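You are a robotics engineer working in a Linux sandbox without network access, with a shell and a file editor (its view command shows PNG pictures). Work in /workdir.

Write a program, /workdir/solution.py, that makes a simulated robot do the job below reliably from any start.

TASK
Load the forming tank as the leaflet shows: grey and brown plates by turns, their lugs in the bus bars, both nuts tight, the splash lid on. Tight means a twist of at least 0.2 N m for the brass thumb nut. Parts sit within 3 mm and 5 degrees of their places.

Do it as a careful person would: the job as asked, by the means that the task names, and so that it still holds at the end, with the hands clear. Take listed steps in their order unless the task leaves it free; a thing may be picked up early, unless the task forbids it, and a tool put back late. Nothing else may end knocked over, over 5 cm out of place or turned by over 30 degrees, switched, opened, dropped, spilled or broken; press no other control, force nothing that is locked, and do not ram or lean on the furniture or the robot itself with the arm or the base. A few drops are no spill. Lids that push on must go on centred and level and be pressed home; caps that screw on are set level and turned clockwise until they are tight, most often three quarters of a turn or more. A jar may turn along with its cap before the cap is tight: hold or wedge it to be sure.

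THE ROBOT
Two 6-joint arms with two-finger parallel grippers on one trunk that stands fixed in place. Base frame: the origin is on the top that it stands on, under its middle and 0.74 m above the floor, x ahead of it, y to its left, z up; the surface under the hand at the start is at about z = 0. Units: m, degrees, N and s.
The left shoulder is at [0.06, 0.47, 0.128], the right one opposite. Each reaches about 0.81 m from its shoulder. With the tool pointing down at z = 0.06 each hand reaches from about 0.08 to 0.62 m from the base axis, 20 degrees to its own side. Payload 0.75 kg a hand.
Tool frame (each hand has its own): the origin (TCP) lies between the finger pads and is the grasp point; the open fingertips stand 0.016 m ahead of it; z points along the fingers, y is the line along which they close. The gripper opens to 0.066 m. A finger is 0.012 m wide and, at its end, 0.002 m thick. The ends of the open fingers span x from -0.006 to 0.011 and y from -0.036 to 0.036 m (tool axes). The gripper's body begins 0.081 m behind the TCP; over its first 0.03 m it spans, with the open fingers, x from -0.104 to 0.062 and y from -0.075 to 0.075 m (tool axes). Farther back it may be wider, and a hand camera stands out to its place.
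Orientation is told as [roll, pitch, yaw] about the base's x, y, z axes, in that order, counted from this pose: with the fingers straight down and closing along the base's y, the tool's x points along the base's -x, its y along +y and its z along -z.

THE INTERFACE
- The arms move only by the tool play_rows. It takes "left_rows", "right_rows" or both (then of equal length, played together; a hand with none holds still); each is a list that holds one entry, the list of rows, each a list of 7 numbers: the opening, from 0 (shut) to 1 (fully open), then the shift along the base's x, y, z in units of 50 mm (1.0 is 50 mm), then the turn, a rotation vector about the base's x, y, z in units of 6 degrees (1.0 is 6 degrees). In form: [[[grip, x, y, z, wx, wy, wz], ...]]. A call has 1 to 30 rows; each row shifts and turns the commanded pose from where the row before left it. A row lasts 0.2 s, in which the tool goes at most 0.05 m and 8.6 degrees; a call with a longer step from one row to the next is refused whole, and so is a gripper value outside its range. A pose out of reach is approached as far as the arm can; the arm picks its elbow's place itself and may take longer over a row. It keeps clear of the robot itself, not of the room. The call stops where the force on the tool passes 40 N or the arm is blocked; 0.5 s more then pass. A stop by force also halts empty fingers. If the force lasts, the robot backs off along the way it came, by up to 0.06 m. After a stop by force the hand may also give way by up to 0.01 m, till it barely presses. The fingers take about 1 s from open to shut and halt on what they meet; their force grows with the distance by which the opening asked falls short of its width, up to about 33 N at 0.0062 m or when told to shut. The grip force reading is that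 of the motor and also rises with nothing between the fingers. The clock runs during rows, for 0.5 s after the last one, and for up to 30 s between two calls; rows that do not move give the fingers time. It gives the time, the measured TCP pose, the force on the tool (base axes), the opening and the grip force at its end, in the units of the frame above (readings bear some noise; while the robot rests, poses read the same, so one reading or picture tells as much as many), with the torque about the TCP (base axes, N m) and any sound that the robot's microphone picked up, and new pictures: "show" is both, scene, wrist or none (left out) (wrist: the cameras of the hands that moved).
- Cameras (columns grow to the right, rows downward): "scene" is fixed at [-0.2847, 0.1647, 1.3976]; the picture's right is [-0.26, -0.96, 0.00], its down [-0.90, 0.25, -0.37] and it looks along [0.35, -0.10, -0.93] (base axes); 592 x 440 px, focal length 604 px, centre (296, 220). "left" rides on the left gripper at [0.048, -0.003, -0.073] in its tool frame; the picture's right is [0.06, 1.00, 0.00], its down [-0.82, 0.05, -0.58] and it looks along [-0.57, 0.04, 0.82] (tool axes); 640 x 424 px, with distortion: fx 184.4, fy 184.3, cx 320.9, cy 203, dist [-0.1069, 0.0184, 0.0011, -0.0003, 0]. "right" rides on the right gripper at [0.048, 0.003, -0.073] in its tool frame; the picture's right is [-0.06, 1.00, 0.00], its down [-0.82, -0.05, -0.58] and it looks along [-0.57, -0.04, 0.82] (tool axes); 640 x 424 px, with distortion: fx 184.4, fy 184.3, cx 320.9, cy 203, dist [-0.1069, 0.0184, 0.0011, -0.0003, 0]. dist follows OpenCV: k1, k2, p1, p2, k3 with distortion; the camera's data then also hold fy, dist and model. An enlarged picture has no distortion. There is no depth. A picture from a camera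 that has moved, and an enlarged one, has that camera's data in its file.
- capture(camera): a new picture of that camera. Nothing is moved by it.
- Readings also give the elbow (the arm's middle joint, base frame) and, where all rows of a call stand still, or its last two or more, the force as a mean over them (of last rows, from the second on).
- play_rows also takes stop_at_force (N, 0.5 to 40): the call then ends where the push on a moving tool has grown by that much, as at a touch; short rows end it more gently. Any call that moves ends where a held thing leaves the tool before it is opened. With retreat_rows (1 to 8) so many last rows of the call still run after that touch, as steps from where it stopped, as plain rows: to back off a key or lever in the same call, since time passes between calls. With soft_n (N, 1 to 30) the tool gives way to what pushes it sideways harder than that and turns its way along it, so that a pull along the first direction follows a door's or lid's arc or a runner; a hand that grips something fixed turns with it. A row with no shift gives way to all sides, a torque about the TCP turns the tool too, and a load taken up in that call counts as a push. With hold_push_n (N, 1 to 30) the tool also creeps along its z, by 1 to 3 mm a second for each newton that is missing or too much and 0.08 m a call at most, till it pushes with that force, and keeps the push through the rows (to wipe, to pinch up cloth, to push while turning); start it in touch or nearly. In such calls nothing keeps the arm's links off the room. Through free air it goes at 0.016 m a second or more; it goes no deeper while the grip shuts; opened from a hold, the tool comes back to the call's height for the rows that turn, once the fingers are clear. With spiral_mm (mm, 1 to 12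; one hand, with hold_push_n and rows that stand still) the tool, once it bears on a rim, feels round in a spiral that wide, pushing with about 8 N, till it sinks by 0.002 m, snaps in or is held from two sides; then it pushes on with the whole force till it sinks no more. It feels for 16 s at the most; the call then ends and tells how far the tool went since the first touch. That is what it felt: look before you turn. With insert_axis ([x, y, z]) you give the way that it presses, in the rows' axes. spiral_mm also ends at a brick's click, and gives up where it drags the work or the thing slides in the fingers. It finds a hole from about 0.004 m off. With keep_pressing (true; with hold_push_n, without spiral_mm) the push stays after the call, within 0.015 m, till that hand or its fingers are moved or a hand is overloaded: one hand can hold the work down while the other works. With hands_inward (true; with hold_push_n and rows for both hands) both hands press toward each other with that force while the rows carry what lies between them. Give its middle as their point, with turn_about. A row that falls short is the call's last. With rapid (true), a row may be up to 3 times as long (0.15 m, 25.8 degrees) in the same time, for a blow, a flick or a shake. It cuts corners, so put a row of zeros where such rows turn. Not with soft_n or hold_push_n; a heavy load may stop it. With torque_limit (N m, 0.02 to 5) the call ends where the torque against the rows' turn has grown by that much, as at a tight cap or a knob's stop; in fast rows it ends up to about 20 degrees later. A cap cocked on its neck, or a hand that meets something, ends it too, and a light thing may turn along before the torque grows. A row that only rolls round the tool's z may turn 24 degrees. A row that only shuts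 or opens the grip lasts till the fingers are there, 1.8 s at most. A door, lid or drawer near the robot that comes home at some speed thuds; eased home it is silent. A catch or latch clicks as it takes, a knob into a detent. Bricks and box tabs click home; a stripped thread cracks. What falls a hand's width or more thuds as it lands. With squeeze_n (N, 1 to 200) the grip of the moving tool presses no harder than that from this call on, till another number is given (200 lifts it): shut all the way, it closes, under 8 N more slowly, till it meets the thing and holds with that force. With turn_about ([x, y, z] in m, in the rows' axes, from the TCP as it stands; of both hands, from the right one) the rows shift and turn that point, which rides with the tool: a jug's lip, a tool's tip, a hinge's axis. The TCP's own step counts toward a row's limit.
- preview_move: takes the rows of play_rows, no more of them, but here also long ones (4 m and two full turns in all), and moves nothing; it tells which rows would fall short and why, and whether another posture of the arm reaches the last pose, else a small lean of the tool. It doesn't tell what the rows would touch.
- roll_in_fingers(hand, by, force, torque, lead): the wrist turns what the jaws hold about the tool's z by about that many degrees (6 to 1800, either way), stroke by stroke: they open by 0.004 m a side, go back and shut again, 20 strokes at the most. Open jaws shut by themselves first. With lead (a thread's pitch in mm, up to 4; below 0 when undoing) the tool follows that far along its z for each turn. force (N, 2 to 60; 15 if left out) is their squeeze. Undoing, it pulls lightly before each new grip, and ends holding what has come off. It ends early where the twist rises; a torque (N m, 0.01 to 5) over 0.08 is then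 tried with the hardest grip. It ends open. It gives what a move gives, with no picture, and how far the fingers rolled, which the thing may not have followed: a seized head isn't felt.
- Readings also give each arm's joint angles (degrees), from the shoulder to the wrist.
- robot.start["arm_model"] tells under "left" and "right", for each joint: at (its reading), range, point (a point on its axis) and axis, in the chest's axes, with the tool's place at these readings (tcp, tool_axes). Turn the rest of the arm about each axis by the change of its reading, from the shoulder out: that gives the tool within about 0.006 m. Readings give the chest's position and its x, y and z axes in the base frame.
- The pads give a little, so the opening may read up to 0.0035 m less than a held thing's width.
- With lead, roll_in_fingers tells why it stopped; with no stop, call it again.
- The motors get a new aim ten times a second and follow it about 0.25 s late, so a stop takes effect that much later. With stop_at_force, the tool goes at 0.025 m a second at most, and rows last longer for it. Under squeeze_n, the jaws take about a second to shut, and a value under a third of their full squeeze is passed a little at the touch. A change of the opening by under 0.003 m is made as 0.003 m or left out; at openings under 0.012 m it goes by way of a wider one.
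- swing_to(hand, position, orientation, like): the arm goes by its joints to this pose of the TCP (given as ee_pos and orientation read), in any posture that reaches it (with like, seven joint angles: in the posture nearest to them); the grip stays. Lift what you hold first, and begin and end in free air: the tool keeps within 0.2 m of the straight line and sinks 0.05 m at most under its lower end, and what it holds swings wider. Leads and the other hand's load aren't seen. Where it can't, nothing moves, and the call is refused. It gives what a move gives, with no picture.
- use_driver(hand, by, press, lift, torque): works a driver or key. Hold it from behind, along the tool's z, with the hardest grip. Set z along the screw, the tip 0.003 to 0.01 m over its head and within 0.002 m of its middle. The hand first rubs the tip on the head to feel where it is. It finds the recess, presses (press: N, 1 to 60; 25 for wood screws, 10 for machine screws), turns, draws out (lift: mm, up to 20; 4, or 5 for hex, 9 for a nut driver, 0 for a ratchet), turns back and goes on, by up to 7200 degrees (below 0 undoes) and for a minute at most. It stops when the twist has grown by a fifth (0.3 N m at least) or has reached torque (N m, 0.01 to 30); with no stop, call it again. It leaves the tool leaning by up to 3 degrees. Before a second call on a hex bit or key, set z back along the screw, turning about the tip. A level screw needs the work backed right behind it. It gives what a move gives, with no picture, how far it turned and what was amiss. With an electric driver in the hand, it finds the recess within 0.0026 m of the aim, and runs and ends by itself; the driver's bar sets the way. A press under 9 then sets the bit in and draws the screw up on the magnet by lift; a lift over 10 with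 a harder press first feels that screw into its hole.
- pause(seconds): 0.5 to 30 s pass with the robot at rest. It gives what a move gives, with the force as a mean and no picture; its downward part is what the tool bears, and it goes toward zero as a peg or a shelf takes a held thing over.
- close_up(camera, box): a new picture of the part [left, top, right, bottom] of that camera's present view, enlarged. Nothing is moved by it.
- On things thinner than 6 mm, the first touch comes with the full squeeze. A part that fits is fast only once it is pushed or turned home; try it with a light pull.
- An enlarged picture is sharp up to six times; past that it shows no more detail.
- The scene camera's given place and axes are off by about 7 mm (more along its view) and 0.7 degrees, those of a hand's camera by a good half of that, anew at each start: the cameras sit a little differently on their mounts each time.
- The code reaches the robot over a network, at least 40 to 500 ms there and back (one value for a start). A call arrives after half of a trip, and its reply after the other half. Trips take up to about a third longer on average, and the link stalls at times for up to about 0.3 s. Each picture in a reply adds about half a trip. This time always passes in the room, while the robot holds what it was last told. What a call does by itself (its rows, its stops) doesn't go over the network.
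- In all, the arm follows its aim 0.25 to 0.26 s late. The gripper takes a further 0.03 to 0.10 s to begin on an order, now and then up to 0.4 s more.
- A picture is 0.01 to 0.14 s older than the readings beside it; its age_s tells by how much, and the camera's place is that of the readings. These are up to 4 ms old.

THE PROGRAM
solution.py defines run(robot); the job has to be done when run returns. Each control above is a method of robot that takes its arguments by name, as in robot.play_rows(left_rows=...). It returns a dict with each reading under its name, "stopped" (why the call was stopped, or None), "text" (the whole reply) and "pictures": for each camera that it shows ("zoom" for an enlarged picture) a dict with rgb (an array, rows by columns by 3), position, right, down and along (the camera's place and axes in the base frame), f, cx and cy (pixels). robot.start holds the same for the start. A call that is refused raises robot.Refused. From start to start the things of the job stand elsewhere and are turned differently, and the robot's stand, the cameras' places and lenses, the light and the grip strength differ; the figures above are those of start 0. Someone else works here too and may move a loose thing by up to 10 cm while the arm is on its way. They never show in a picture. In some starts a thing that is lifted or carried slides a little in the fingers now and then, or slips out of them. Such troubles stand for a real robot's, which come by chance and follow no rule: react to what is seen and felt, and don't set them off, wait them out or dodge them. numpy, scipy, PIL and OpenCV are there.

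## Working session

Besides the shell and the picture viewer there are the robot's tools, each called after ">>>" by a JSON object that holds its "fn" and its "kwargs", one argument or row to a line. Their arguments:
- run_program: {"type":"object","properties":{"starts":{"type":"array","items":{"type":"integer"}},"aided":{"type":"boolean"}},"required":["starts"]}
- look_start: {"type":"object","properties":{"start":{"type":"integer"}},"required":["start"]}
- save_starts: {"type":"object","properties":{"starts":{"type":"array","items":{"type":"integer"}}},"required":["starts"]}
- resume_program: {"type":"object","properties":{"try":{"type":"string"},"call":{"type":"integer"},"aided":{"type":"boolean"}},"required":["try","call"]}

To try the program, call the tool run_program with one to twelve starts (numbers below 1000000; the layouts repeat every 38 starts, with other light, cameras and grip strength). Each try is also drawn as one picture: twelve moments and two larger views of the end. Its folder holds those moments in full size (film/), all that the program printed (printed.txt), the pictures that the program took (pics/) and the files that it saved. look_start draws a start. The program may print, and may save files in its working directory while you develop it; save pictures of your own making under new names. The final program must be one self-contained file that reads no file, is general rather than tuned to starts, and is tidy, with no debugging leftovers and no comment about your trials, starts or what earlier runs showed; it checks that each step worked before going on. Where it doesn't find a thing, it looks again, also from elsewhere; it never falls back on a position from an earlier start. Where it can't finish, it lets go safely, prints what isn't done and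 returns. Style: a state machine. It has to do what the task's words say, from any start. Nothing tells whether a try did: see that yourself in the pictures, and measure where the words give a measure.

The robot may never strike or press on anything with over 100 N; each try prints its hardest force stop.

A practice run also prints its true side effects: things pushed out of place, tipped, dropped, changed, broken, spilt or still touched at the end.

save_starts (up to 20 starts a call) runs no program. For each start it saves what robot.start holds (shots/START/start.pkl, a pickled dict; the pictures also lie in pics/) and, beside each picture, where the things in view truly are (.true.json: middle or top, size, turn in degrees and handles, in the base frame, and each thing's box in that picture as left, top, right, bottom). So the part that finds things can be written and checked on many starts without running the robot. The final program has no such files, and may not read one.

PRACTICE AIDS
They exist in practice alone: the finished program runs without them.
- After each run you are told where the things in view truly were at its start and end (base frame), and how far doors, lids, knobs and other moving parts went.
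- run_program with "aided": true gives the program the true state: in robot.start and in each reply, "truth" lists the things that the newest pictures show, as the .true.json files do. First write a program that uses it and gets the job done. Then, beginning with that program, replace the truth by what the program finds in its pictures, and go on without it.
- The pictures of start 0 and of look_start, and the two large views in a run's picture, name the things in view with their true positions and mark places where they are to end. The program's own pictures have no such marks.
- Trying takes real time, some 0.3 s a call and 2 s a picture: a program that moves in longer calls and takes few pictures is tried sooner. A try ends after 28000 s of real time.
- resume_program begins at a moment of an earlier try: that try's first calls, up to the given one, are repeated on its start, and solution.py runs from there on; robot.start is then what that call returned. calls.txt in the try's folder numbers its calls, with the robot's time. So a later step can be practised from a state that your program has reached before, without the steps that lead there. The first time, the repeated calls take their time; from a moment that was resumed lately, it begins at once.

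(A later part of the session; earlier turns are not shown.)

>>> {"fn": "run_program", "kwargs": {
  "starts": [7,16,18,30,9,14,24,5],
  "aided": true
}}

```text
start 7: the program ran to its end; ended at 945 s after 570 calls; force stops 0; side effects: none; picture: runs/020_start7/film.png
truly, at the start (base frame, m): small negative plate middle [0.305, 0.356, 0.058], turned -90.0 degrees; small negative plate middle [0.305, 0.325, 0.058], turned 90.0 degrees; small negative plate middle [0.305, 0.288, 0.058], turned -90.0 degrees; small negative plate middle [0.305, 0.254, 0.058], turned 90.0 degrees; small negative plate middle [0.305, 0.223, 0.058], turned -90.0 degrees; small positive plate middle [0.305, -0.171, 0.058], turned -90.0 degrees; small positive plate middle [0.305, -0.202, 0.058], turned 90.0 degrees; small positive plate middle [0.305, -0.239, 0.058], turned -90.0 degrees; small positive plate middle [0.305, -0.273, 0.058], turned 90.0 degrees; red bus bar middle [0.124, -0.222, 0.008], turned 45.0 degrees; blue bus bar middle [0.062, 0.254, 0.008], turned 149.0 degrees; splash lid middle [0.162, 0.05, 0.02], turned -60.0 degrees; brass thumb nut middle [0.32, -0.346, 0.008], turned -143.0 degrees; brass thumb nut middle [0.304, -0.411, 0.008], turned -69.0 degrees; tank leaflet middle [0.558, -0.069, 0.133], turned -101.0 degrees
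truly, at the end (base frame, m): small negative plate middle [0.31, 0.029, 0.06], turned -90.0 degrees; small negative plate middle [0.309, 0.094, 0.06], turned -90.0 degrees; small negative plate middle [0.31, -0.035, 0.06], turned -90.0 degrees; small negative plate middle [0.309, 0.061, 0.06], turned -90.0 degrees; small negative plate middle [0.311, -0.003, 0.06], turned -90.0 degrees; small positive plate middle [0.31, 0.014, 0.06], turned 90.0 degrees; small positive plate middle [0.311, 0.077, 0.06], turned 90.0 degrees; small positive plate middle [0.309, -0.018, 0.06], turned 90.0 degrees; small positive plate middle [0.31, 0.046, 0.06], turned 90.0 degrees; red bus bar middle [0.283, 0.03, 0.111], turned 90.0 degrees; blue bus bar middle [0.337, 0.029, 0.111], turned 90.0 degrees; splash lid middle [0.311, 0.028, 0.112], turned -90.0 degrees; brass thumb nut middle [0.337, 0.121, 0.126], turned -130.0 degrees; brass thumb nut middle [0.283, -0.061, 0.126], turned 22.0 degrees; tank leaflet middle [0.558, -0.069, 0.133], turned -101.0 degrees
  STOPPED 49 play_rows stopped in row 4 (left hand): the held thing left the tool; the commanded pose is now the measured one
[49 89s] Trouble: the grey plate has slipped from the fingers
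[60 101s] The count grey 4 [0.78 0.83 0.37 0.65 0.69 0.26 0.24 0.24 0.53 0.36 0.25 0.24 0.62]
[105 176s] The hand is found afresh left 0.49 0.58 [-1.  -3.8  0.4  2.1 -0.5 -0.2]
[570 945s] The tank is loaded.
real 1262 s, in calls 1046 s, cpu 156 s, calls 570, cal [317.03  31.59  -0.1   -1.24  -0.19   0.09   1.58  -0.96   2.34  -2.    -0.41  -0.4    4.87  -0.89  -3.17]

start 16: the program ran to its end; ended at 1017 s after 641 calls; force stops 1, the hardest at 40 N; side effects: none; picture: runs/020_start16/film.png
truly, at the start (base frame, m): small negative plate middle [0.305, 0.256, 0.058], turned -90.0 degrees; small negative plate middle [0.305, 0.225, 0.058], turned 90.0 degrees; small negative plate middle [0.305, 0.188, 0.058], turned -90.0 degrees; small negative plate middle [0.305, 0.154, 0.058], turned 90.0 degrees; small negative plate middle [0.305, 0.123, 0.058], turned -90.0 degrees; small positive plate middle [0.305, -0.271, 0.058], turned -90.0 degrees; small positive plate middle [0.305, -0.302, 0.058], turned 90.0 degrees; small positive plate middle [0.305, -0.339, 0.058], turned -90.0 degrees; small positive plate middle [0.305, -0.373, 0.058], turned 90.0 degrees; red bus bar middle [0.087, -0.193, 0.008], turned -59.0 degrees; blue bus bar middle [0.151, 0.174, 0.008], turned 68.0 degrees; splash lid middle [0.194, -0.027, 0.02], turned -98.0 degrees; brass thumb nut middle [0.275, -0.528, 0.008], turned 37.0 degrees; brass thumb nut middle [0.393, -0.452, 0.008], turned 138.0 degrees
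truly, at the end (base frame, m): small negative plate middle [0.31, -0.038, 0.06], turned -90.0 degrees; small negative plate middle [0.31, -0.006, 0.06], turned -90.0 degrees; small negative plate middle [0.309, -0.134, 0.06], turned -90.0 degrees; small negative plate middle [0.31, -0.102, 0.06], turned -90.0 degrees; small negative plate middle [0.309, -0.07, 0.06], turned -90.0 degrees; small positive plate middle [0.309, -0.054, 0.06], turned 90.0 degrees; small positive plate middle [0.309, -0.086, 0.06], turned 90.0 degrees; small positive plate middle [0.31, -0.118, 0.06], turned 90.0 degrees; small positive plate middle [0.31, -0.022, 0.06], turned 90.0 degrees; red bus bar middle [0.282, -0.07, 0.111], turned -90.0 degrees; blue bus bar middle [0.337, -0.07, 0.111], turned 90.0 degrees; splash lid middle [0.31, -0.069, 0.112], turned -90.0 degrees; brass thumb nut middle [0.283, -0.161, 0.126], turned 138.0 degrees; brass thumb nut middle [0.337, 0.021, 0.126], turned 177.0 degrees; tank leaflet middle [0.605, -0.001, 0.133], turned -94.0 degrees
  STOPPED 102 play_rows stopped in row 1 (right hand): the force on the tool passed its limit at 40 N (the readings are from after the stop); the commanded pose is now the me
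[371 584s] Trouble: the red bar is gone from where it lay
[641 1017s] The tank is loaded.
real 1434 s, in calls 1196 s, cpu 176 s, calls 641, cal [313.9  -72.6    0.12  -3.26  -0.94   0.66   8.42  -1.58   0.46  -0.22  -0.09  -0.06  -0.55  -0.66   2.11]

start 18: the program ran to its end; ended at 393 s after 261 calls; force stops 0; side effects: none; picture: runs/020_start18/film.png
truly, at the start (base frame, m): small negative plate middle [0.255, 0.356, 0.058], turned -90.0 degrees; small negative plate middle [0.255, 0.325, 0.058], turned 90.0 degrees; small negative plate middle [0.255, 0.288, 0.058], turned -90.0 degrees; small negative plate middle [0.255, 0.254, 0.058], turned 90.0 degrees; small negative plate middle [0.255, 0.223, 0.058], turned -90.0 degrees; small positive plate middle [0.255, -0.171, 0.058], turned -90.0 degrees; small positive plate middle [0.255, -0.202, 0.058], turned 90.0 degrees; small positive plate middle [0.255, -0.239, 0.058], turned -90.0 degrees; small positive plate middle [0.255, -0.273, 0.058], turned 90.0 degrees; red bus bar middle [0.086, -0.301, 0.008], turned -28.0 degrees; blue bus bar middle [0.023, 0.2, 0.008], turned -13.0 degrees; splash lid middle [0.162, 0.002, 0.02], turned -86.0 degrees; brass thumb nut middle [0.216, -0.34, 0.008], turned -152.0 degrees; brass thumb nut middle [0.313, -0.336, 0.008], turned -117.0 degrees; tank leaflet middle [0.522, -0.025, 0.133], turned -100.0 degrees
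truly, at the end (base frame, m): small negative plate middle [0.259, -0.034, 0.06], turned -90.0 degrees; small negative plate middle [0.26, 0.094, 0.06], turned -90.0 degrees; small negative plate middle [0.259, -0.003, 0.06], turned -90.0 degrees; small negative plate middle [0.261, 0.062, 0.06], turned -90.0 degrees; small negative plate middle [0.261, 0.029, 0.06], turned -90.0 degrees; small positive plate middle [0.259, 0.014, 0.06], turned 90.0 degrees; small positive plate middle [0.26, 0.078, 0.06], turned 90.0 degrees; small positive plate middle [0.261, -0.234, 0.065], turned -90.0 degrees; small positive plate middle [0.261, 0.046, 0.06], turned 90.0 degrees; red bus bar middle [0.086, -0.301, 0.008], turned -28.0 degrees; blue bus bar middle [0.023, 0.2, 0.008], turned -13.0 degrees; splash lid middle [0.162, 0.002, 0.02], turned -86.0 degrees; brass thumb nut middle [0.216, -0.34, 0.008], turned -152.0 degrees; brass thumb nut middle [0.313, -0.336, 0.008], turned -117.0 degrees; tank leaflet middle [0.522, -0.025, 0.133], turned -100.0 degrees
  STOPPED 250 play_rows stopped in row 4 (right hand): the held thing left the tool; the commanded pose is now the measured one
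[250 376s] Trouble: the brown plate has slipped from the fingers
[261 387s] The count brown 1 [0.29 0.31 0.38 0.32 0.73]
[261 387s] Trouble: no grip leads to the brown plate in slot 8
[261 387s] Trouble: no grip leads to the brown plate in slot 8
[261 387s] Trouble: no grip leads to the brown plate in slot 8
[261 387s] Trouble: no grip leads to the brown plate in slot 8
[261 387s] Trouble: no grip leads to the brown plate in slot 8
[261 387s] Trouble: no grip leads to the brown plate in slot 8
[261 387s] Trouble: no grip leads to the brown plate in slot 8
[261 387s] Not done: brown plate in slot 8, blue bar, red bar, nut on the blue bar, nut on the red bar, splash lid
real 658 s, in calls 476 s, cpu 121 s, calls 261, cal [262.42  31.45   0.11  -0.11  -0.16   0.11  -0.91   0.29  -0.51  -0.5   -0.02  -0.73   2.14  -0.27  -1.86]

start 30: the program ran to its end; ended at 1290 s after 656 calls; force stops 0; side effects: none; picture: runs/020_start30/film.png
truly, at the start (base frame, m): small negative plate middle [0.255, 0.307, 0.058], turned -90.0 degrees; small negative plate middle [0.255, 0.275, 0.058], turned 90.0 degrees; small negative plate middle [0.255, 0.239, 0.058], turned -90.0 degrees; small negative plate middle [0.255, 0.205, 0.058], turned 90.0 degrees; small negative plate middle [0.255, 0.173, 0.058], turned -90.0 degrees; small positive plate middle [0.255, -0.22, 0.058], turned -90.0 degrees; small positive plate middle [0.255, -0.252, 0.058], turned 90.0 degrees; small positive plate middle [0.255, -0.288, 0.058], turned -90.0 degrees; small positive plate middle [0.255, -0.322, 0.058], turned 90.0 degrees; red bus bar middle [0.009, -0.178, 0.008], turned 144.0 degrees; blue bus bar middle [0.074, 0.204, 0.008], turned -38.0 degrees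; splash lid middle [0.136, 0.008, 0.02], turned -80.0 degrees; brass thumb nut middle [0.166, -0.371, 0.008], turned -64.0 degrees; brass thumb nut middle [0.474, -0.248, 0.008], turned -39.0 degrees; tank leaflet middle [0.503, 0.026, 0.133], turned -93.0 degrees
truly, at the end (base frame, m): small negative plate middle [0.26, -0.053, 0.06], turned -90.0 degrees; small negative plate middle [0.26, 0.044, 0.06], turned -90.0 degrees; small negative plate middle [0.26, -0.084, 0.06], turned -90.0 degrees; small negative plate middle [0.259, 0.012, 0.06], turned -90.0 degrees; small negative plate middle [0.261, -0.021, 0.06], turned -90.0 degrees; small positive plate middle [0.261, -0.036, 0.06], turned 90.0 degrees; small positive plate middle [0.26, 0.028, 0.06], turned 90.0 degrees; small positive plate middle [0.26, -0.068, 0.06], turned 90.0 degrees; small positive plate middle [0.259, -0.004, 0.06], turned 90.0 degrees; red bus bar middle [0.233, -0.02, 0.111], turned 90.0 degrees; blue bus bar middle [0.288, -0.02, 0.111], turned -90.0 degrees; splash lid middle [0.136, 0.008, 0.02], turned -80.0 degrees; brass thumb nut middle [0.071, -0.391, 0.008], turned -56.0 degrees; brass thumb nut middle [0.287, 0.071, 0.126], turned -72.0 degrees; tank leaflet middle [0.503, 0.026, 0.133], turned -93.0 degrees
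  STOPPED 48 play_rows stopped in row 6 (right hand): the held thing left the tool; the commanded pose is now the measured one
[48 99s] Trouble: the grey plate has slipped from the fingers
[59 111s] The count grey 5 [0.84 0.85 0.37 0.74 0.72 0.27 0.27 0.27 0.8  0.33 0.57 0.37 0.26 0.27]
  STOPPED 162 play_rows stopped in row 8 (left hand): the held thing left the tool; the commanded pose is now the measured one
[162 299s] Trouble: the grey plate has slipped from the fingers
[173 311s] The count grey 1 [0.38 0.35 0.26 0.28 0.33 0.84 0.72 0.67 0.79 0.71]
  STOPPED 427 play_rows stopped in row 5 (right hand): the held thing left the tool; the commanded pose is now the measured one
[427 775s] Trouble: the brass nut has slipped from the fingers
[433 789s] Trouble: the brass nut is gone from where it lay
[476 880s] Trouble: the brass nut is not found
[504 953s] Trouble: the brass nut is gone from where it lay
[537 1033s] Trouble: the brass nut is gone from where it lay
[569 1113s] Trouble: the brass nut is gone from where it lay
[614 1204s] Trouble: the brass nut is not found
[656 1289s] Trouble: the brass nut is not found
[656 1289s] Not done: nut on the red bar, splash lid
real 1667 s, in calls 1356 s, cpu 245 s, calls 656, cal [265.45 -20.72   0.16  -0.36  -0.17  -0.17   1.    -1.4   -1.02   0.07   0.44  -0.66  -0.79  -0.78   0.15]

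start 9: the program ran to its end; ended at 210 s after 133 calls; force stops 0; side effects: none; picture: runs/020_start9/film.png
truly, at the start (base frame, m): small negative plate middle [0.305, 0.356, 0.058], turned -90.0 degrees; small negative plate middle [0.305, 0.325, 0.058], turned 90.0 degrees; small negative plate middle [0.305, 0.288, 0.058], turned -90.0 degrees; small negative plate middle [0.305, 0.254, 0.058], turned 90.0 degrees; small negative plate middle [0.305, 0.223, 0.058], turned -90.0 degrees; small positive plate middle [0.305, -0.171, 0.058], turned -90.0 degrees; small positive plate middle [0.305, -0.202, 0.058], turned 90.0 degrees; small positive plate middle [0.305, -0.239, 0.058], turned -90.0 degrees; small positive plate middle [0.305, -0.273, 0.058], turned 90.0 degrees; red bus bar middle [0.123, -0.169, 0.008], turned 122.0 degrees; blue bus bar middle [0.091, 0.221, 0.008], turned -122.0 degrees; splash lid middle [0.219, 0.119, 0.02], turned -94.0 degrees; brass thumb nut middle [0.289, -0.345, 0.008], turned 38.0 degrees; brass thumb nut middle [0.45, -0.361, 0.008], turned -103.0 degrees; tank leaflet middle [0.544, -0.032, 0.133], turned -85.0 degrees
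truly, at the end (base frame, m): small negative plate middle [0.304, 0.358, 0.058], turned -90.0 degrees; small negative plate middle [0.31, 0.061, 0.06], turned -90.0 degrees; small negative plate middle [0.31, -0.034, 0.06], turned -90.0 degrees; small negative plate middle [0.31, 0.029, 0.06], turned -90.0 degrees; small negative plate middle [0.31, -0.003, 0.06], turned -90.0 degrees; small positive plate middle [0.305, -0.171, 0.058], turned -90.0 degrees; small positive plate middle [0.305, -0.202, 0.058], turned 90.0 degrees; small positive plate middle [0.305, -0.239, 0.058], turned -90.0 degrees; small positive plate middle [0.305, -0.273, 0.058], turned 90.0 degrees; red bus bar middle [0.123, -0.169, 0.008], turned 122.0 degrees; blue bus bar middle [0.091, 0.221, 0.008], turned -122.0 degrees; splash lid middle [0.219, 0.119, 0.02], turned -94.0 degrees; brass thumb nut middle [0.289, -0.345, 0.008], turned 38.0 degrees; brass thumb nut middle [0.45, -0.361, 0.008], turned -103.0 degrees; tank leaflet middle [0.544, -0.032, 0.133], turned -85.0 degrees
  STOPPED 74 play_rows stopped in row 4 (left hand): the held thing left the tool; the commanded pose is now the measured one
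[74 110s] Trouble: the grey plate has slipped from the fingers
[85 120s] The count grey 3 [0.44 0.76 0.35 0.76 0.68 0.21 0.26 0.34 0.29 0.26 0.43 0.82]
[132 201s] Trouble: no grip leads to the grey plate in slot 1
[133 210s] Trouble: no grip leads to the grey plate in slot 1
[133 210s] Trouble: no grip leads to the grey plate in slot 1
[133 210s] Trouble: no grip leads to the grey plate in slot 1
[133 210s] Trouble: no grip leads to the grey plate in slot 1
[133 210s] Trouble: no grip leads to the grey plate in slot 1
[133 210s] Trouble: no grip leads to the grey plate in slot 1
[133 210s] Trouble: no grip leads to the grey plate in slot 1
[133 210s] Not done: grey plate in slot 1, brown plate in slot 2, brown plate in slot 4, brown plate in slot 6, brown plate in slot 8, blue bar, red bar, nut on the blue bar, nut on the red bar, splash lid
real 401 s, in calls 257 s, cpu 82 s, calls 133, cal [311.97  28.96  -0.14   0.08  -0.14  -0.03   0.55  -1.13   1.27   0.19   1.18  -1.73  -2.03   1.73   3.36]

start 14: the program ran to its end; ended at 1035 s after 578 calls; force stops 0; side effects: none; picture: runs/020_start14/film.png
truly, at the start (base frame, m): small negative plate middle [0.305, 0.356, 0.058], turned -90.0 degrees; small negative plate middle [0.305, 0.325, 0.058], turned 90.0 degrees; small negative plate middle [0.305, 0.288, 0.058], turned -90.0 degrees; small negative plate middle [0.305, 0.254, 0.058], turned 90.0 degrees; small negative plate middle [0.305, 0.223, 0.058], turned -90.0 degrees; small positive plate middle [0.305, -0.171, 0.058], turned -90.0 degrees; small positive plate middle [0.305, -0.202, 0.058], turned 90.0 degrees; small positive plate middle [0.305, -0.239, 0.058], turned -90.0 degrees; small positive plate middle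 [0.305, -0.273, 0.058], turned 90.0 degrees; red bus bar middle [0.109, -0.139, 0.008], turned 108.0 degrees; blue bus bar middle [0.18, 0.334, 0.008], turned 71.0 degrees; splash lid middle [0.197, 0.132, 0.02], turned -80.0 degrees; brass thumb nut middle [0.179, -0.371, 0.008], turned 31.0 degrees; brass thumb nut middle [0.316, -0.359, 0.008], turned -130.0 degrees; tank leaflet middle [0.539, 0.043, 0.133], turned -107.0 degrees
truly, at the end (base frame, m): small negative plate middle [0.311, -0.034, 0.06], turned -90.0 degrees; small negative plate middle [0.31, 0.094, 0.06], turned -90.0 degrees; small negative plate middle [0.309, -0.002, 0.06], turned -90.0 degrees; small negative plate middle [0.311, 0.061, 0.06], turned -90.0 degrees; small negative plate middle [0.311, 0.029, 0.06], turned -90.0 degrees; small positive plate middle [0.309, 0.014, 0.06], turned 90.0 degrees; small positive plate middle [0.311, 0.078, 0.06], turned 90.0 degrees; small positive plate middle [0.309, -0.018, 0.06], turned 90.0 degrees; small positive plate middle [0.309, 0.045, 0.06], turned 90.0 degrees; red bus bar middle [0.283, 0.029, 0.111], turned 90.0 degrees; blue bus bar middle [0.337, 0.03, 0.111], turned -90.0 degrees; splash lid middle [0.31, 0.028, 0.112], turned -90.0 degrees; brass thumb nut middle [0.283, -0.061, 0.126], turned 105.0 degrees; brass thumb nut middle [0.337, 0.121, 0.126], turned -115.0 degrees; tank leaflet middle [0.539, 0.043, 0.133], turned -107.0 degrees
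[11 23s] Trouble: a grey plate is missing
[44 87s] The hand is found afresh right 0.48 0.64 [ 1.3  2.8  4.3 -1.4  0.1  0.3]
  STOPPED 239 play_rows stopped in row 4 (right hand): the held thing left the tool; the commanded pose is now the measured one
[239 437s] Trouble: the brown plate has slipped from the fingers
[250 450s] The count brown 1 [0.36 0.72 0.35 0.27 0.63]
[578 1035s] The tank is loaded.
real 1425 s, in calls 1192 s, cpu 167 s, calls 578, cal [316.18  29.97   0.43  -2.15  -0.46  -0.05   4.24   0.04  -0.22   0.32   0.22  -0.42  -0.45  -1.93  -3.33]

start 24: the program ran to its end; ended at 357 s after 204 calls; force stops 0; side effects: none; picture: runs/020_start24/film.png
truly, at the start (base frame, m): small negative plate middle [0.305, 0.356, 0.058], turned -90.0 degrees; small negative plate middle [0.305, 0.325, 0.058], turned 90.0 degrees; small negative plate middle [0.305, 0.288, 0.058], turned -90.0 degrees; small negative plate middle [0.305, 0.254, 0.058], turned 90.0 degrees; small negative plate middle [0.305, 0.223, 0.058], turned -90.0 degrees; small positive plate middle [0.305, -0.171, 0.058], turned -90.0 degrees; small positive plate middle [0.305, -0.202, 0.058], turned 90.0 degrees; small positive plate middle [0.305, -0.239, 0.058], turned -90.0 degrees; small positive plate middle [0.305, -0.273, 0.058], turned 90.0 degrees; red bus bar middle [0.16, -0.186, 0.008], turned 128.0 degrees; blue bus bar middle [0.114, 0.281, 0.008], turned -97.0 degrees; splash lid middle [0.179, 0.066, 0.02], turned -108.0 degrees; brass thumb nut middle [0.144, -0.361, 0.008], turned -23.0 degrees; brass thumb nut middle [0.325, -0.353, 0.008], turned -79.0 degrees; tank leaflet middle [0.524, 0.011, 0.133], turned -89.0 degrees
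truly, at the end (base frame, m): small negative plate middle [0.31, -0.034, 0.06], turned -90.0 degrees; small negative plate middle [0.31, 0.093, 0.06], turned -90.0 degrees; small negative plate middle [0.309, -0.003, 0.06], turned -90.0 degrees; small negative plate middle [0.311, 0.062, 0.06], turned -90.0 degrees; small negative plate middle [0.311, 0.029, 0.06], turned -90.0 degrees; small positive plate middle [0.305, -0.171, 0.058], turned -90.0 degrees; small positive plate middle [0.309, 0.077, 0.06], turned 90.0 degrees; small positive plate middle [0.305, -0.239, 0.058], turned -90.0 degrees; small positive plate middle [0.305, -0.273, 0.058], turned 90.0 degrees; red bus bar middle [0.16, -0.186, 0.008], turned 128.0 degrees; blue bus bar middle [0.114, 0.281, 0.008], turned -97.0 degrees; splash lid middle [0.179, 0.066, 0.02], turned -108.0 degrees; brass thumb nut middle [0.144, -0.361, 0.008], turned -23.0 degrees; brass thumb nut middle [0.325, -0.353, 0.008], turned -79.0 degrees; tank leaflet middle [0.524, 0.011, 0.133], turned -89.0 degrees
  STOPPED 142 play_rows stopped in row 4 (right hand): the held thing left the tool; the commanded pose is now the measured one
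[142 245s] Trouble: the brown plate has slipped from the fingers
[153 257s] The count brown 4 [0.73 0.79 0.81 0.86 0.66 0.78 0.7  0.67]
[203 347s] Trouble: no grip leads to the brown plate in slot 4
[204 357s] Trouble: no grip leads to the brown plate in slot 4
[204 357s] Trouble: no grip leads to the brown plate in slot 4
[204 357s] Trouble: no grip leads to the brown plate in slot 4
[204 357s] Trouble: no grip leads to the brown plate in slot 4
[204 357s] Trouble: no grip leads to the brown plate in slot 4
[204 357s] Trouble: no grip leads to the brown plate in slot 4
[204 357s] Trouble: no grip leads to the brown plate in slot 4
[204 357s] Not done: brown plate in slot 4, brown plate in slot 6, brown plate in slot 8, blue bar, red bar, nut on the blue bar, nut on the red bar, splash lid
real 629 s, in calls 431 s, cpu 128 s, calls 204, cal [314.23  27.57  -0.64  -0.09  -0.08  -0.1    1.57  -1.85   0.62  -1.08  -0.31  -0.29   1.96   0.39  -4.58]

start 5: the program ran to its end; ended at 923 s after 622 calls; force stops 0; side effects: none; picture: runs/020_start5/film.png
truly, at the start (base frame, m): small negative plate middle [0.305, 0.306, 0.058], turned -90.0 degrees; small negative plate middle [0.305, 0.275, 0.058], turned 90.0 degrees; small negative plate middle [0.305, 0.238, 0.058], turned -90.0 degrees; small negative plate middle [0.305, 0.204, 0.058], turned 90.0 degrees; small negative plate middle [0.305, 0.173, 0.058], turned -90.0 degrees; small positive plate middle [0.305, -0.221, 0.058], turned -90.0 degrees; small positive plate middle [0.305, -0.252, 0.058], turned 90.0 degrees; small positive plate middle [0.305, -0.289, 0.058], turned -90.0 degrees; small positive plate middle [0.305, -0.323, 0.058], turned 90.0 degrees; red bus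 bar middle [0.095, -0.251, 0.008], turned 116.0 degrees; blue bus bar middle [0.102, 0.132, 0.008], turned 85.0 degrees; splash lid middle [0.162, 0.01, 0.02], turned 93.0 degrees; brass thumb nut middle [0.22, -0.475, 0.008], turned 72.0 degrees; brass thumb nut middle [0.214, -0.357, 0.008], turned -175.0 degrees; tank leaflet middle [0.516, -0.017, 0.133], turned -100.0 degrees
truly, at the end (base frame, m): small negative plate middle [0.311, 0.011, 0.06], turned -90.0 degrees; small negative plate middle [0.31, 0.044, 0.06], turned -90.0 degrees; small negative plate middle [0.31, -0.053, 0.06], turned -90.0 degrees; small negative plate middle [0.31, -0.02, 0.06], turned -90.0 degrees; small negative plate middle [0.31, -0.084, 0.06], turned -90.0 degrees; small positive plate middle [0.31, -0.036, 0.06], turned 90.0 degrees; small positive plate middle [0.31, -0.004, 0.06], turned 90.0 degrees; small positive plate middle [0.311, -0.068, 0.06], turned 90.0 degrees; small positive plate middle [0.31, 0.028, 0.06], turned 90.0 degrees; red bus bar middle [0.283, -0.02, 0.111], turned 89.0 degrees; blue bus bar middle [0.337, -0.02, 0.111], turned 90.0 degrees; splash lid middle [0.311, -0.02, 0.112], turned 90.0 degrees; brass thumb nut middle [0.283, -0.111, 0.126], turned -118.0 degrees; brass thumb nut middle [0.337, 0.071, 0.126], turned 61.0 degrees; tank leaflet middle [0.516, -0.017, 0.133], turned -100.0 degrees
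[222 335s] The hand is found afresh right 0.48 0.6 [-1.1 -2.3  0.3  1.2 -1.5  0.3]
[284 424s] MOVED [-4.1 19.8 -2.7  0.1  0.   0.2]
[284 424s] Trouble: the blue bar has moved
[477 717s] SLID 3.5 0.51 0.64 [ 0.4  0.6  0.3  0.1  8.9 -0. ]
[622 923s] The tank is loaded.
real 1307 s, in calls 1089 s, cpu 160 s, calls 622, cal [310.62 -22.91  -0.74   0.31  -0.08  -0.68   0.47  -0.92   1.89  -0.15   0.46  -0.81  -1.5    1.98   2.59]
```

```bash
cd /workdir && wc -l p1.py p2.py p3.py && cat build.sh && ls runs | tail -30
```

```text
  335 p1.py
  346 p2.py
  725 p3.py
 1406 total
#!/bin/bash
cd /workdir; cat p1.py p2.py p3.py > main.py; cp main.py solution.py
[ "$1" = final ] && sed -i '/  #D$/d' solution.py
if [ "$1" != final ]; then
 echo -e "\nimport sys; sys.path.insert(0,'/workdir'); import dev\nBODY=None" >> solution.py
 [ -n "$1" ] && cat "$1" >> solution.py
 echo "run=dev.wrap(globals(),BODY)" >> solution.py
fi
python3 -c "import ast;ast.parse(open('solution.py').read())"
017_start13
017_start16
017_start2
017_start21
017_start3
017_start4
017_start5
017_start7
017_start9
018_start12
018_start14
018_start15
018_start16
018_start17
018_start18
018_start20
018_start22
018_start30
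018_start5
018_start7
018_start9
019_start0
020_start14
020_start16
020_start18
020_start24
020_start30
020_start5
020_start7
020_start9
```

```bash
cd /workdir && cat p1.py
```

```text
"""Load the forming tank: plates, bus bars, thumb nuts and splash lid.

The arms are soft and their readings are some degrees off, so all fine work goes by sight. Edge models
of the parts are fitted to the hand cameras' pictures: the tank tells where a hand truly is, and the idle
hand watches from the side while a part is lined up. Poses are 4x4 matrices in the tank's frame (origin on
the table under its middle, x from the red to the blue side), in m; the parts' drawings are in mm.
"""
import cv2
import numpy as np
from scipy.spatial import ConvexHull
from scipy.spatial.transform import Rotation

MM = 0.001
UNIT = np.array([MM, MM, MM, 1, 1, 1])


# ---------------------------------------------------------------- poses

def pose(p=(0, 0, 0), R=None):
    T = np.eye(4)
    T[:3, 3] = p
    if R is not None:
        T[:3, :3] = R
    return T


def turn(yaw=0.0, pitch=0.0, roll=0.0):
    return Rotation.from_euler('ZYX', [yaw, pitch, roll], degrees=True).as_matrix()


def angles(R):
    return Rotation.from_matrix(R).as_euler('ZYX', degrees=True)


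def rotvec(R):
    return Rotation.from_matrix(R).as_rotvec(degrees=True)


def inv(T):
    return pose(-T[:3, :3].T @ T[:3, 3], T[:3, :3].T)


def apply(T, P):
    return np.asarray(P, float) @ T[:3, :3].T + T[:3, 3]


def twist(x):
    """The pose for a shift (m) and a rotation vector (degrees)."""
    return pose(x[:3], Rotation.from_rotvec(x[3:], degrees=True).as_matrix())


def gap(A, B):
    """Shift and rotation vector that take pose B to pose A."""
    return np.r_[A[:3, 3] - B[:3, 3], rotvec(A[:3, :3] @ B[:3, :3].T)]


def nudged(T, x):
    """The pose that differs from T by the gap x."""
    return pose(T[:3, 3] + x[:3], twist(x)[:3, :3] @ T[:3, :3])


def shifted(T, x=0.0, y=0.0, z=0.0):
    return pose((x, y, z)) @ T


def at_height(T, z):
    return shifted(T, z=z - T[2, 3])


def wrap(angle, period=360.0):
    return (angle + period / 2) % period - period / 2


# ---------------------------------------------------------------- edge models

def box(x0, x1, y0, y1, z0, z1):
    return np.array([[x, y, z] for x in (x0, x1) for y in (y0, y1) for z in (z0, z1)], float)


def post(x, y, rings, sides=12):
    a = np.arange(sides) * 2 * np.pi / sides
    return np.vstack([np.c_[x + r * np.cos(a), y + r * np.sin(a), np.full(sides, z)] for r, z in rings])


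def ring(x, y, z, radius):
    corners = post(x, y, [(radius, z)], 16)
    return list(zip(corners, np.roll(corners, 1, 0)))


class Shape:
    """Convex solids and marks on them, with points sampled along all edges.

    A row of `edges` holds a point, the edge's direction and the normals of the two faces that meet there.
    """

    def __init__(self, solids=(), marks=(), spacing=3.0):
        self.hulls, rows = [], []

        def sample(a, b, n1, n2):
            length = np.linalg.norm(b - a)
            n = max(1, round(length / (spacing * max(1, np.sqrt(length / 25)))))
            rows.extend([(a + (b - a) * t) * MM, (b - a) / length, n1, n2] for t in (np.arange(n) + .5) / n)

        for corners in solids:
            hull = ConvexHull(corners)
            normals = hull.equations[:, :3]
            self.hulls.append(np.unique(hull.equations.round(5), axis=0) * [1, 1, 1, MM])
            for i, k in np.argwhere(hull.neighbors > np.arange(len(normals))[:, None]):
                j = hull.neighbors[i, k]
                if spacing and normals[i] @ normals[j] < 0.9995:
                    sample(*corners[np.delete(hull.simplices[i], k)], normals[i], normals[j])
        for (a, b), normal in marks:
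            sample(np.array(a, float), np.array(b, float), normal, normal)
        self.edges = np.array(rows, float).reshape(-1, 4, 3)

    def at(self, T):
        moved = Shape()
        moved.edges = self.edges @ T[:3, :3].T
        moved.edges[:, 0] += T[:3, 3]
        moved.hulls = [planes @ inv(T) for planes in self.hulls]
        return moved

    def __add__(self, other):
        both = Shape()
        both.edges = np.concatenate([self.edges, other.edges])
        both.hulls = self.hulls + other.hulls
        return both

    def grown(self, margin):
        bigger = Shape()
        bigger.hulls = [planes - (0, 0, 0, margin) for planes in self.hulls]
        return bigger

    def distance(self, other):
        """Roughly how far the other shape's edges stay from these solids; below zero where they cut in."""
        points = other.edges[:, 0]
        return min((points @ planes[:, :3].T + planes[:, 3]).max(1).min() for planes in self.hulls)

    def hides(self, eye, points):
        """Which of the points lie in or behind one of the solids."""
        if not self.hulls or not len(points):
            return np.zeros(len(points), bool)
        planes = np.vstack(self.hulls).astype(np.float32)
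        first = np.cumsum([0] + [len(h) for h in self.hulls[:-1]])
        near = planes[:, :3] @ eye.astype(np.float32) + planes[:, 3]
        far = points.astype(np.float32) @ planes[:, :3].T + planes[:, 3]
        t = near / np.where(near == far, 1e-9, near - far)
        enter = np.maximum.reduceat(np.where(near > 0, np.where(far > 0, 2, t), 0), first, axis=1)
        leave = np.minimum.reduceat(np.where((near <= 0) & (far > 0), t, 1), first, axis=1)
        return (enter < leave).any(1)


# ---------------------------------------------------------------- pictures and fitting

class View:
    """A picture, the camera's pose, and what stands in front of the things looked for."""

    def __init__(self, picture):
        self.rgb = picture['rgb']
        self.f, self.centre = picture['f'], np.array([picture['cx'], picture['cy']])
        self.dist = picture.get('dist')
        self.size = np.array(self.rgb.shape[1::-1])
        axes = np.array([picture['right'], picture['down'], picture['along']]).T
        self.given = pose(picture['position'], Rotation.from_matrix(axes).as_matrix())
        self.T = self.given
        self.screen = self.hands = Shape()
        self._gradients = self._edge_maps = None

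    def project(self, points):
        C = apply(inv(self.T), points)
        xy = C[..., :2] / np.maximum(C[..., 2:], 1e-4)
        if self.dist is not None:
            k1, k2, p1, p2, k3 = self.dist
            x, y = xy[..., 0], xy[..., 1]
            r2 = x * x + y * y
            gain = 1 + r2 * (k1 + r2 * (k2 + r2 * k3))
            xy = np.stack([x * gain + 2 * p1 * x * y + p2 * (r2 + 2 * x * x),
                           y * gain + p1 * (r2 + 2 * y * y) + 2 * p2 * x * y], -1)
        return self.centre + self.f * xy

    def shows(self, points, margin=4):
        C = apply(inv(self.T), points)
        uv = self.project(points)
        ahead = (C[..., 2] > 0.015) & (np.hypot(C[..., 0], C[..., 1]) < 2.2 * C[..., 2])
        return ahead & (uv > margin).all(-1) & (uv < self.size - 1 - margin).all(-1)

    def gradients(self):
        if self._gradients is None:
            smooth = cv2.GaussianBlur(np.log(self.rgb.astype(np.float32) + 40), (0, 0), 0.9)
            self._gradients = [cv2.Sobel(smooth, -1, *d, ksize=3, scale=1 / 8) for d in ((1, 0), (0, 1))]
        return self._gradients

    def edge_maps(self):
        """For each of eight directions, how near a pixel is to an edge that runs that way."""
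        if self._edge_maps is None:
            maps = []
            for a in np.arange(8, dtype=np.float32) * np.float32(np.pi / 8):
                e = edge_strength(*self.gradients(), np.cos(a), np.sin(a))
                e = cv2.GaussianBlur(cv2.dilate(e / (e + FAINT_EDGE), np.ones((3, 3))), (0, 0), 1.5)
                maps.append(e - 0.7 * cv2.blur(e, (25, 25)))
            self._edge_maps = np.array(maps)
        return self._edge_maps

    def outline(self, shape, T):
        """The edge points that show when the shape has pose T: their places on it, and their directions."""
        P, D, n1, n2 = shape.edges.transpose(1, 0, 2)
        eye = apply(inv(T), self.T[:3, 3])
        sight = (eye - P) / np.linalg.norm(eye - P, axis=1)[:, None]
        front1, front2, bend = (sight * n1).sum(1) >= 0, (sight * n2).sum(1) >= 0, (n1 * n2).sum(1)
        drawn = (front1 ^ front2) | (front1 & ((bend < 0.8) | (bend > 0.9999)))
        i = np.flatnonzero(drawn & (np.abs((sight * D).sum(1)) < 0.992) & self.shows(apply(T, P)))
        outside = P[i] + 0.15 * MM * (n1[i] + n2[i])
        i = i[~shape.hides(eye, outside) & ~self.screen.hides(self.T[:3, 3], apply(T, outside))]
        uv, normal = self.trace(T, P[i], D[i])
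        i = i[np.unique(np.c_[uv // 4, abs(normal[:, 0]) > .7], axis=0, return_index=True)[1]]
        return P[i], D[i]

    def trace(self, T, P, D):
        """Pixels and edge normals of an outline."""
        uv = self.project(apply(T, P))
        along = self.project(apply(T, P + MM * D)) - uv
        along /= np.linalg.norm(along, axis=1)[:, None] + 1e-12
        return uv, along[:, ::-1] * [-1, 1]

    def edges_near(self, uv, normal, reach):
        """Offsets (pixels along each normal) and weights of the four best edges near each point."""
        steps = np.arange(-reach, reach + .01, .5)
        line = uv[:, None] + steps[:, None] * normal[:, None]
        along = (normal[:, ::-1] * [1, -1])[:, None]
        gx, gy = [sum(cv2.remap(g, (line + d * along).astype(np.float32), None, cv2.INTER_LINEAR)
                      for d in (-2, 0, 2)) / 3 for g in self.gradients()]
        e = np.sqrt(edge_strength(gx, gy, normal[:, 0, None, None], normal[:, 1, None, None]))
        before, here, after = e[:, :-2], e[:, 1:-1], e[:, 2:]
        peak = (here > before) & (here >= after)
        offset = steps[1:-1] + .25 * (before - after) / np.where(peak, before - 2 * here + after, -1)
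        weight = peak * here ** 2 / (here ** 2 + FAINT_EDGE)
        best = np.argsort(-weight * np.exp(-.5 * (offset / reach) ** 2), axis=1)[:, :4]
        return np.take_along_axis(offset, best, 1), np.take_along_axis(weight, best, 1)


FAINT_EDGE = 0.015 ** 2


def edge_strength(gx, gy, nx, ny):
    across, along = gx * nx + gy * ny, gy * nx - gx * ny
    return np.maximum((across * across - 3 * along * along).sum(-1), 0)


class Fit:
    """The pose A * twist(x) * B at which a shape's edges best match the views.

    sigma (three in mm, three in degrees) tells how far x may be from zero. `score` is the share of the
    outline that was found, `count` its number of points, and `spread` the uncertainty that is left.
    """

    def __init__(self, views, shape, A, sigma, B=np.eye(4), search=1500):
        self.A, self.B = A, B
        self.sigma = np.array(sigma, float) * UNIT
        self.x, self.score, self.count, self.spread = np.zeros(6), 0.0, 0, np.array(sigma, float)
        self.scores = [0.0] * len(views)  #D
        if self.look(views, shape):
            starts = [self.x] + (self.search(search) if search else [])
            self.x = max((self.refine(x, (4, 2, 1)) for x in starts),
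                         key=lambda r: r[1].mean() - .002 * ((r[0] / self.sigma) ** 2).sum())[0]
            if self.look(views, shape):
                self.x, found, cov = self.refine(self.x, (1.5, .8))
                self.score, self.count = found.mean(), len(found)
                self.spread = np.sqrt(np.diag(cov)) * sigma
                parts = np.split(found, np.cumsum([len(P) for _, P, _ in self.outlines])[:-1])  #D
                by_view = {view: part.mean() for (view, _, _), part in zip(self.outlines, parts)}  #D
                self.scores = [by_view.get(view, 0.0) for view in views]  #D
        self.T = self.pose(self.x)

    def pose(self, x):
        return self.A @ twist(x) @ self.B

    def look(self, views, shape):
        outlines = [(view, *view.outline(shape, self.pose(self.x))) for view in views]
        self.outlines = [o for o in outlines if len(o[1]) >= 8]
        return bool(self.outlines)

    def search(self, count):
        """A few distinct, promising values of x, found by breeding random ones."""
        rng = np.random.default_rng(0)
        samples = []
        for view, P, D in self.outlines:
            some = rng.permutation(len(P))[:200]
            normal = view.trace(self.pose(self.x), P[some], D[some])[1]
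            direction = np.round(np.arctan2(normal[:, 1], normal[:, 0]) * 8 / np.pi).astype(int) % 8
            samples.append((view, apply(self.B, P[some]), direction))

        def pixels(X, view, P):
            R = self.A[:3, :3] @ Rotation.from_rotvec(X[:, 3:], degrees=True).as_matrix()
            return view.project(P @ R.transpose(0, 2, 1) + apply(self.A, X[:, None, :3]))

        def best(X, n):
            merit = -.002 * len(samples) * ((X / self.sigma) ** 2).sum(1)
            for view, P, direction in samples:
                uv = pixels(X, view, P).round()
                inside = uv.clip(0, view.size - 1).astype(int)
                hits = view.edge_maps()[direction, inside[..., 1], inside[..., 0]]
                merit += (hits * (inside == uv).all(-1)).mean(1)
            return X[np.argsort(-merit)[:n]]

        X = rng.normal(size=(count, 6)) * self.sigma
        for spread in (.45, .3, .2, .12, .07):
            X = best(X, count // 25)
            X = np.vstack([X, np.repeat(X, 12, 0) + rng.normal(size=(12 * len(X), 6)) * self.sigma * spread])
        X = best(X, count // 10)
        places = np.concatenate([pixels(X, view, P[:30]) for view, P, _ in samples], 1)
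        kept = []
        for k in range(len(X)):
            if all(np.abs(places[k] - places[j]).mean() > 2 for j in kept):
                kept.append(k)
        return list(X[kept[:4]])

    def refine(self, x, widths):
        """Draw the outline onto nearby edges, letting each point choose among them ever more narrowly."""
        for width in widths:
            traces = [(view, P, *view.trace(self.pose(x), P, D)) for view, P, D in self.outlines]
            near = [view.edges_near(uv, normal, max(3, 2.5 * width)) for view, _, uv, normal in traces]
            offset, weight = map(np.vstack, zip(*near))
            J = np.array([np.concatenate([((view.project(apply(self.pose(x + d), P)) - uv) * normal).sum(1)
                                          for view, P, uv, normal in traces])
                          for d in np.diag(self.sigma * 1e-3)]).T / 1e-3
            step = np.zeros(6)
            for _ in range(6):
                miss = offset - (J @ step)[:, None]
                belief = weight * np.exp(-.5 * (miss / width) ** 2)
                trust = 1 / (belief.sum(1) + .25) / (2 * max(width, 1)) ** 2
                H = (J.T * (trust * belief.sum(1))) @ J + np.eye(6)
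                step += np.linalg.solve(H, J.T @ (trust * (belief * miss).sum(1)) - x / self.sigma - step)
            x = x + step * self.sigma
        found = (weight * np.exp(-.5 * (offset - (J @ step)[:, None]) ** 2)).max(1)
        return x, found, np.linalg.inv(H)
```

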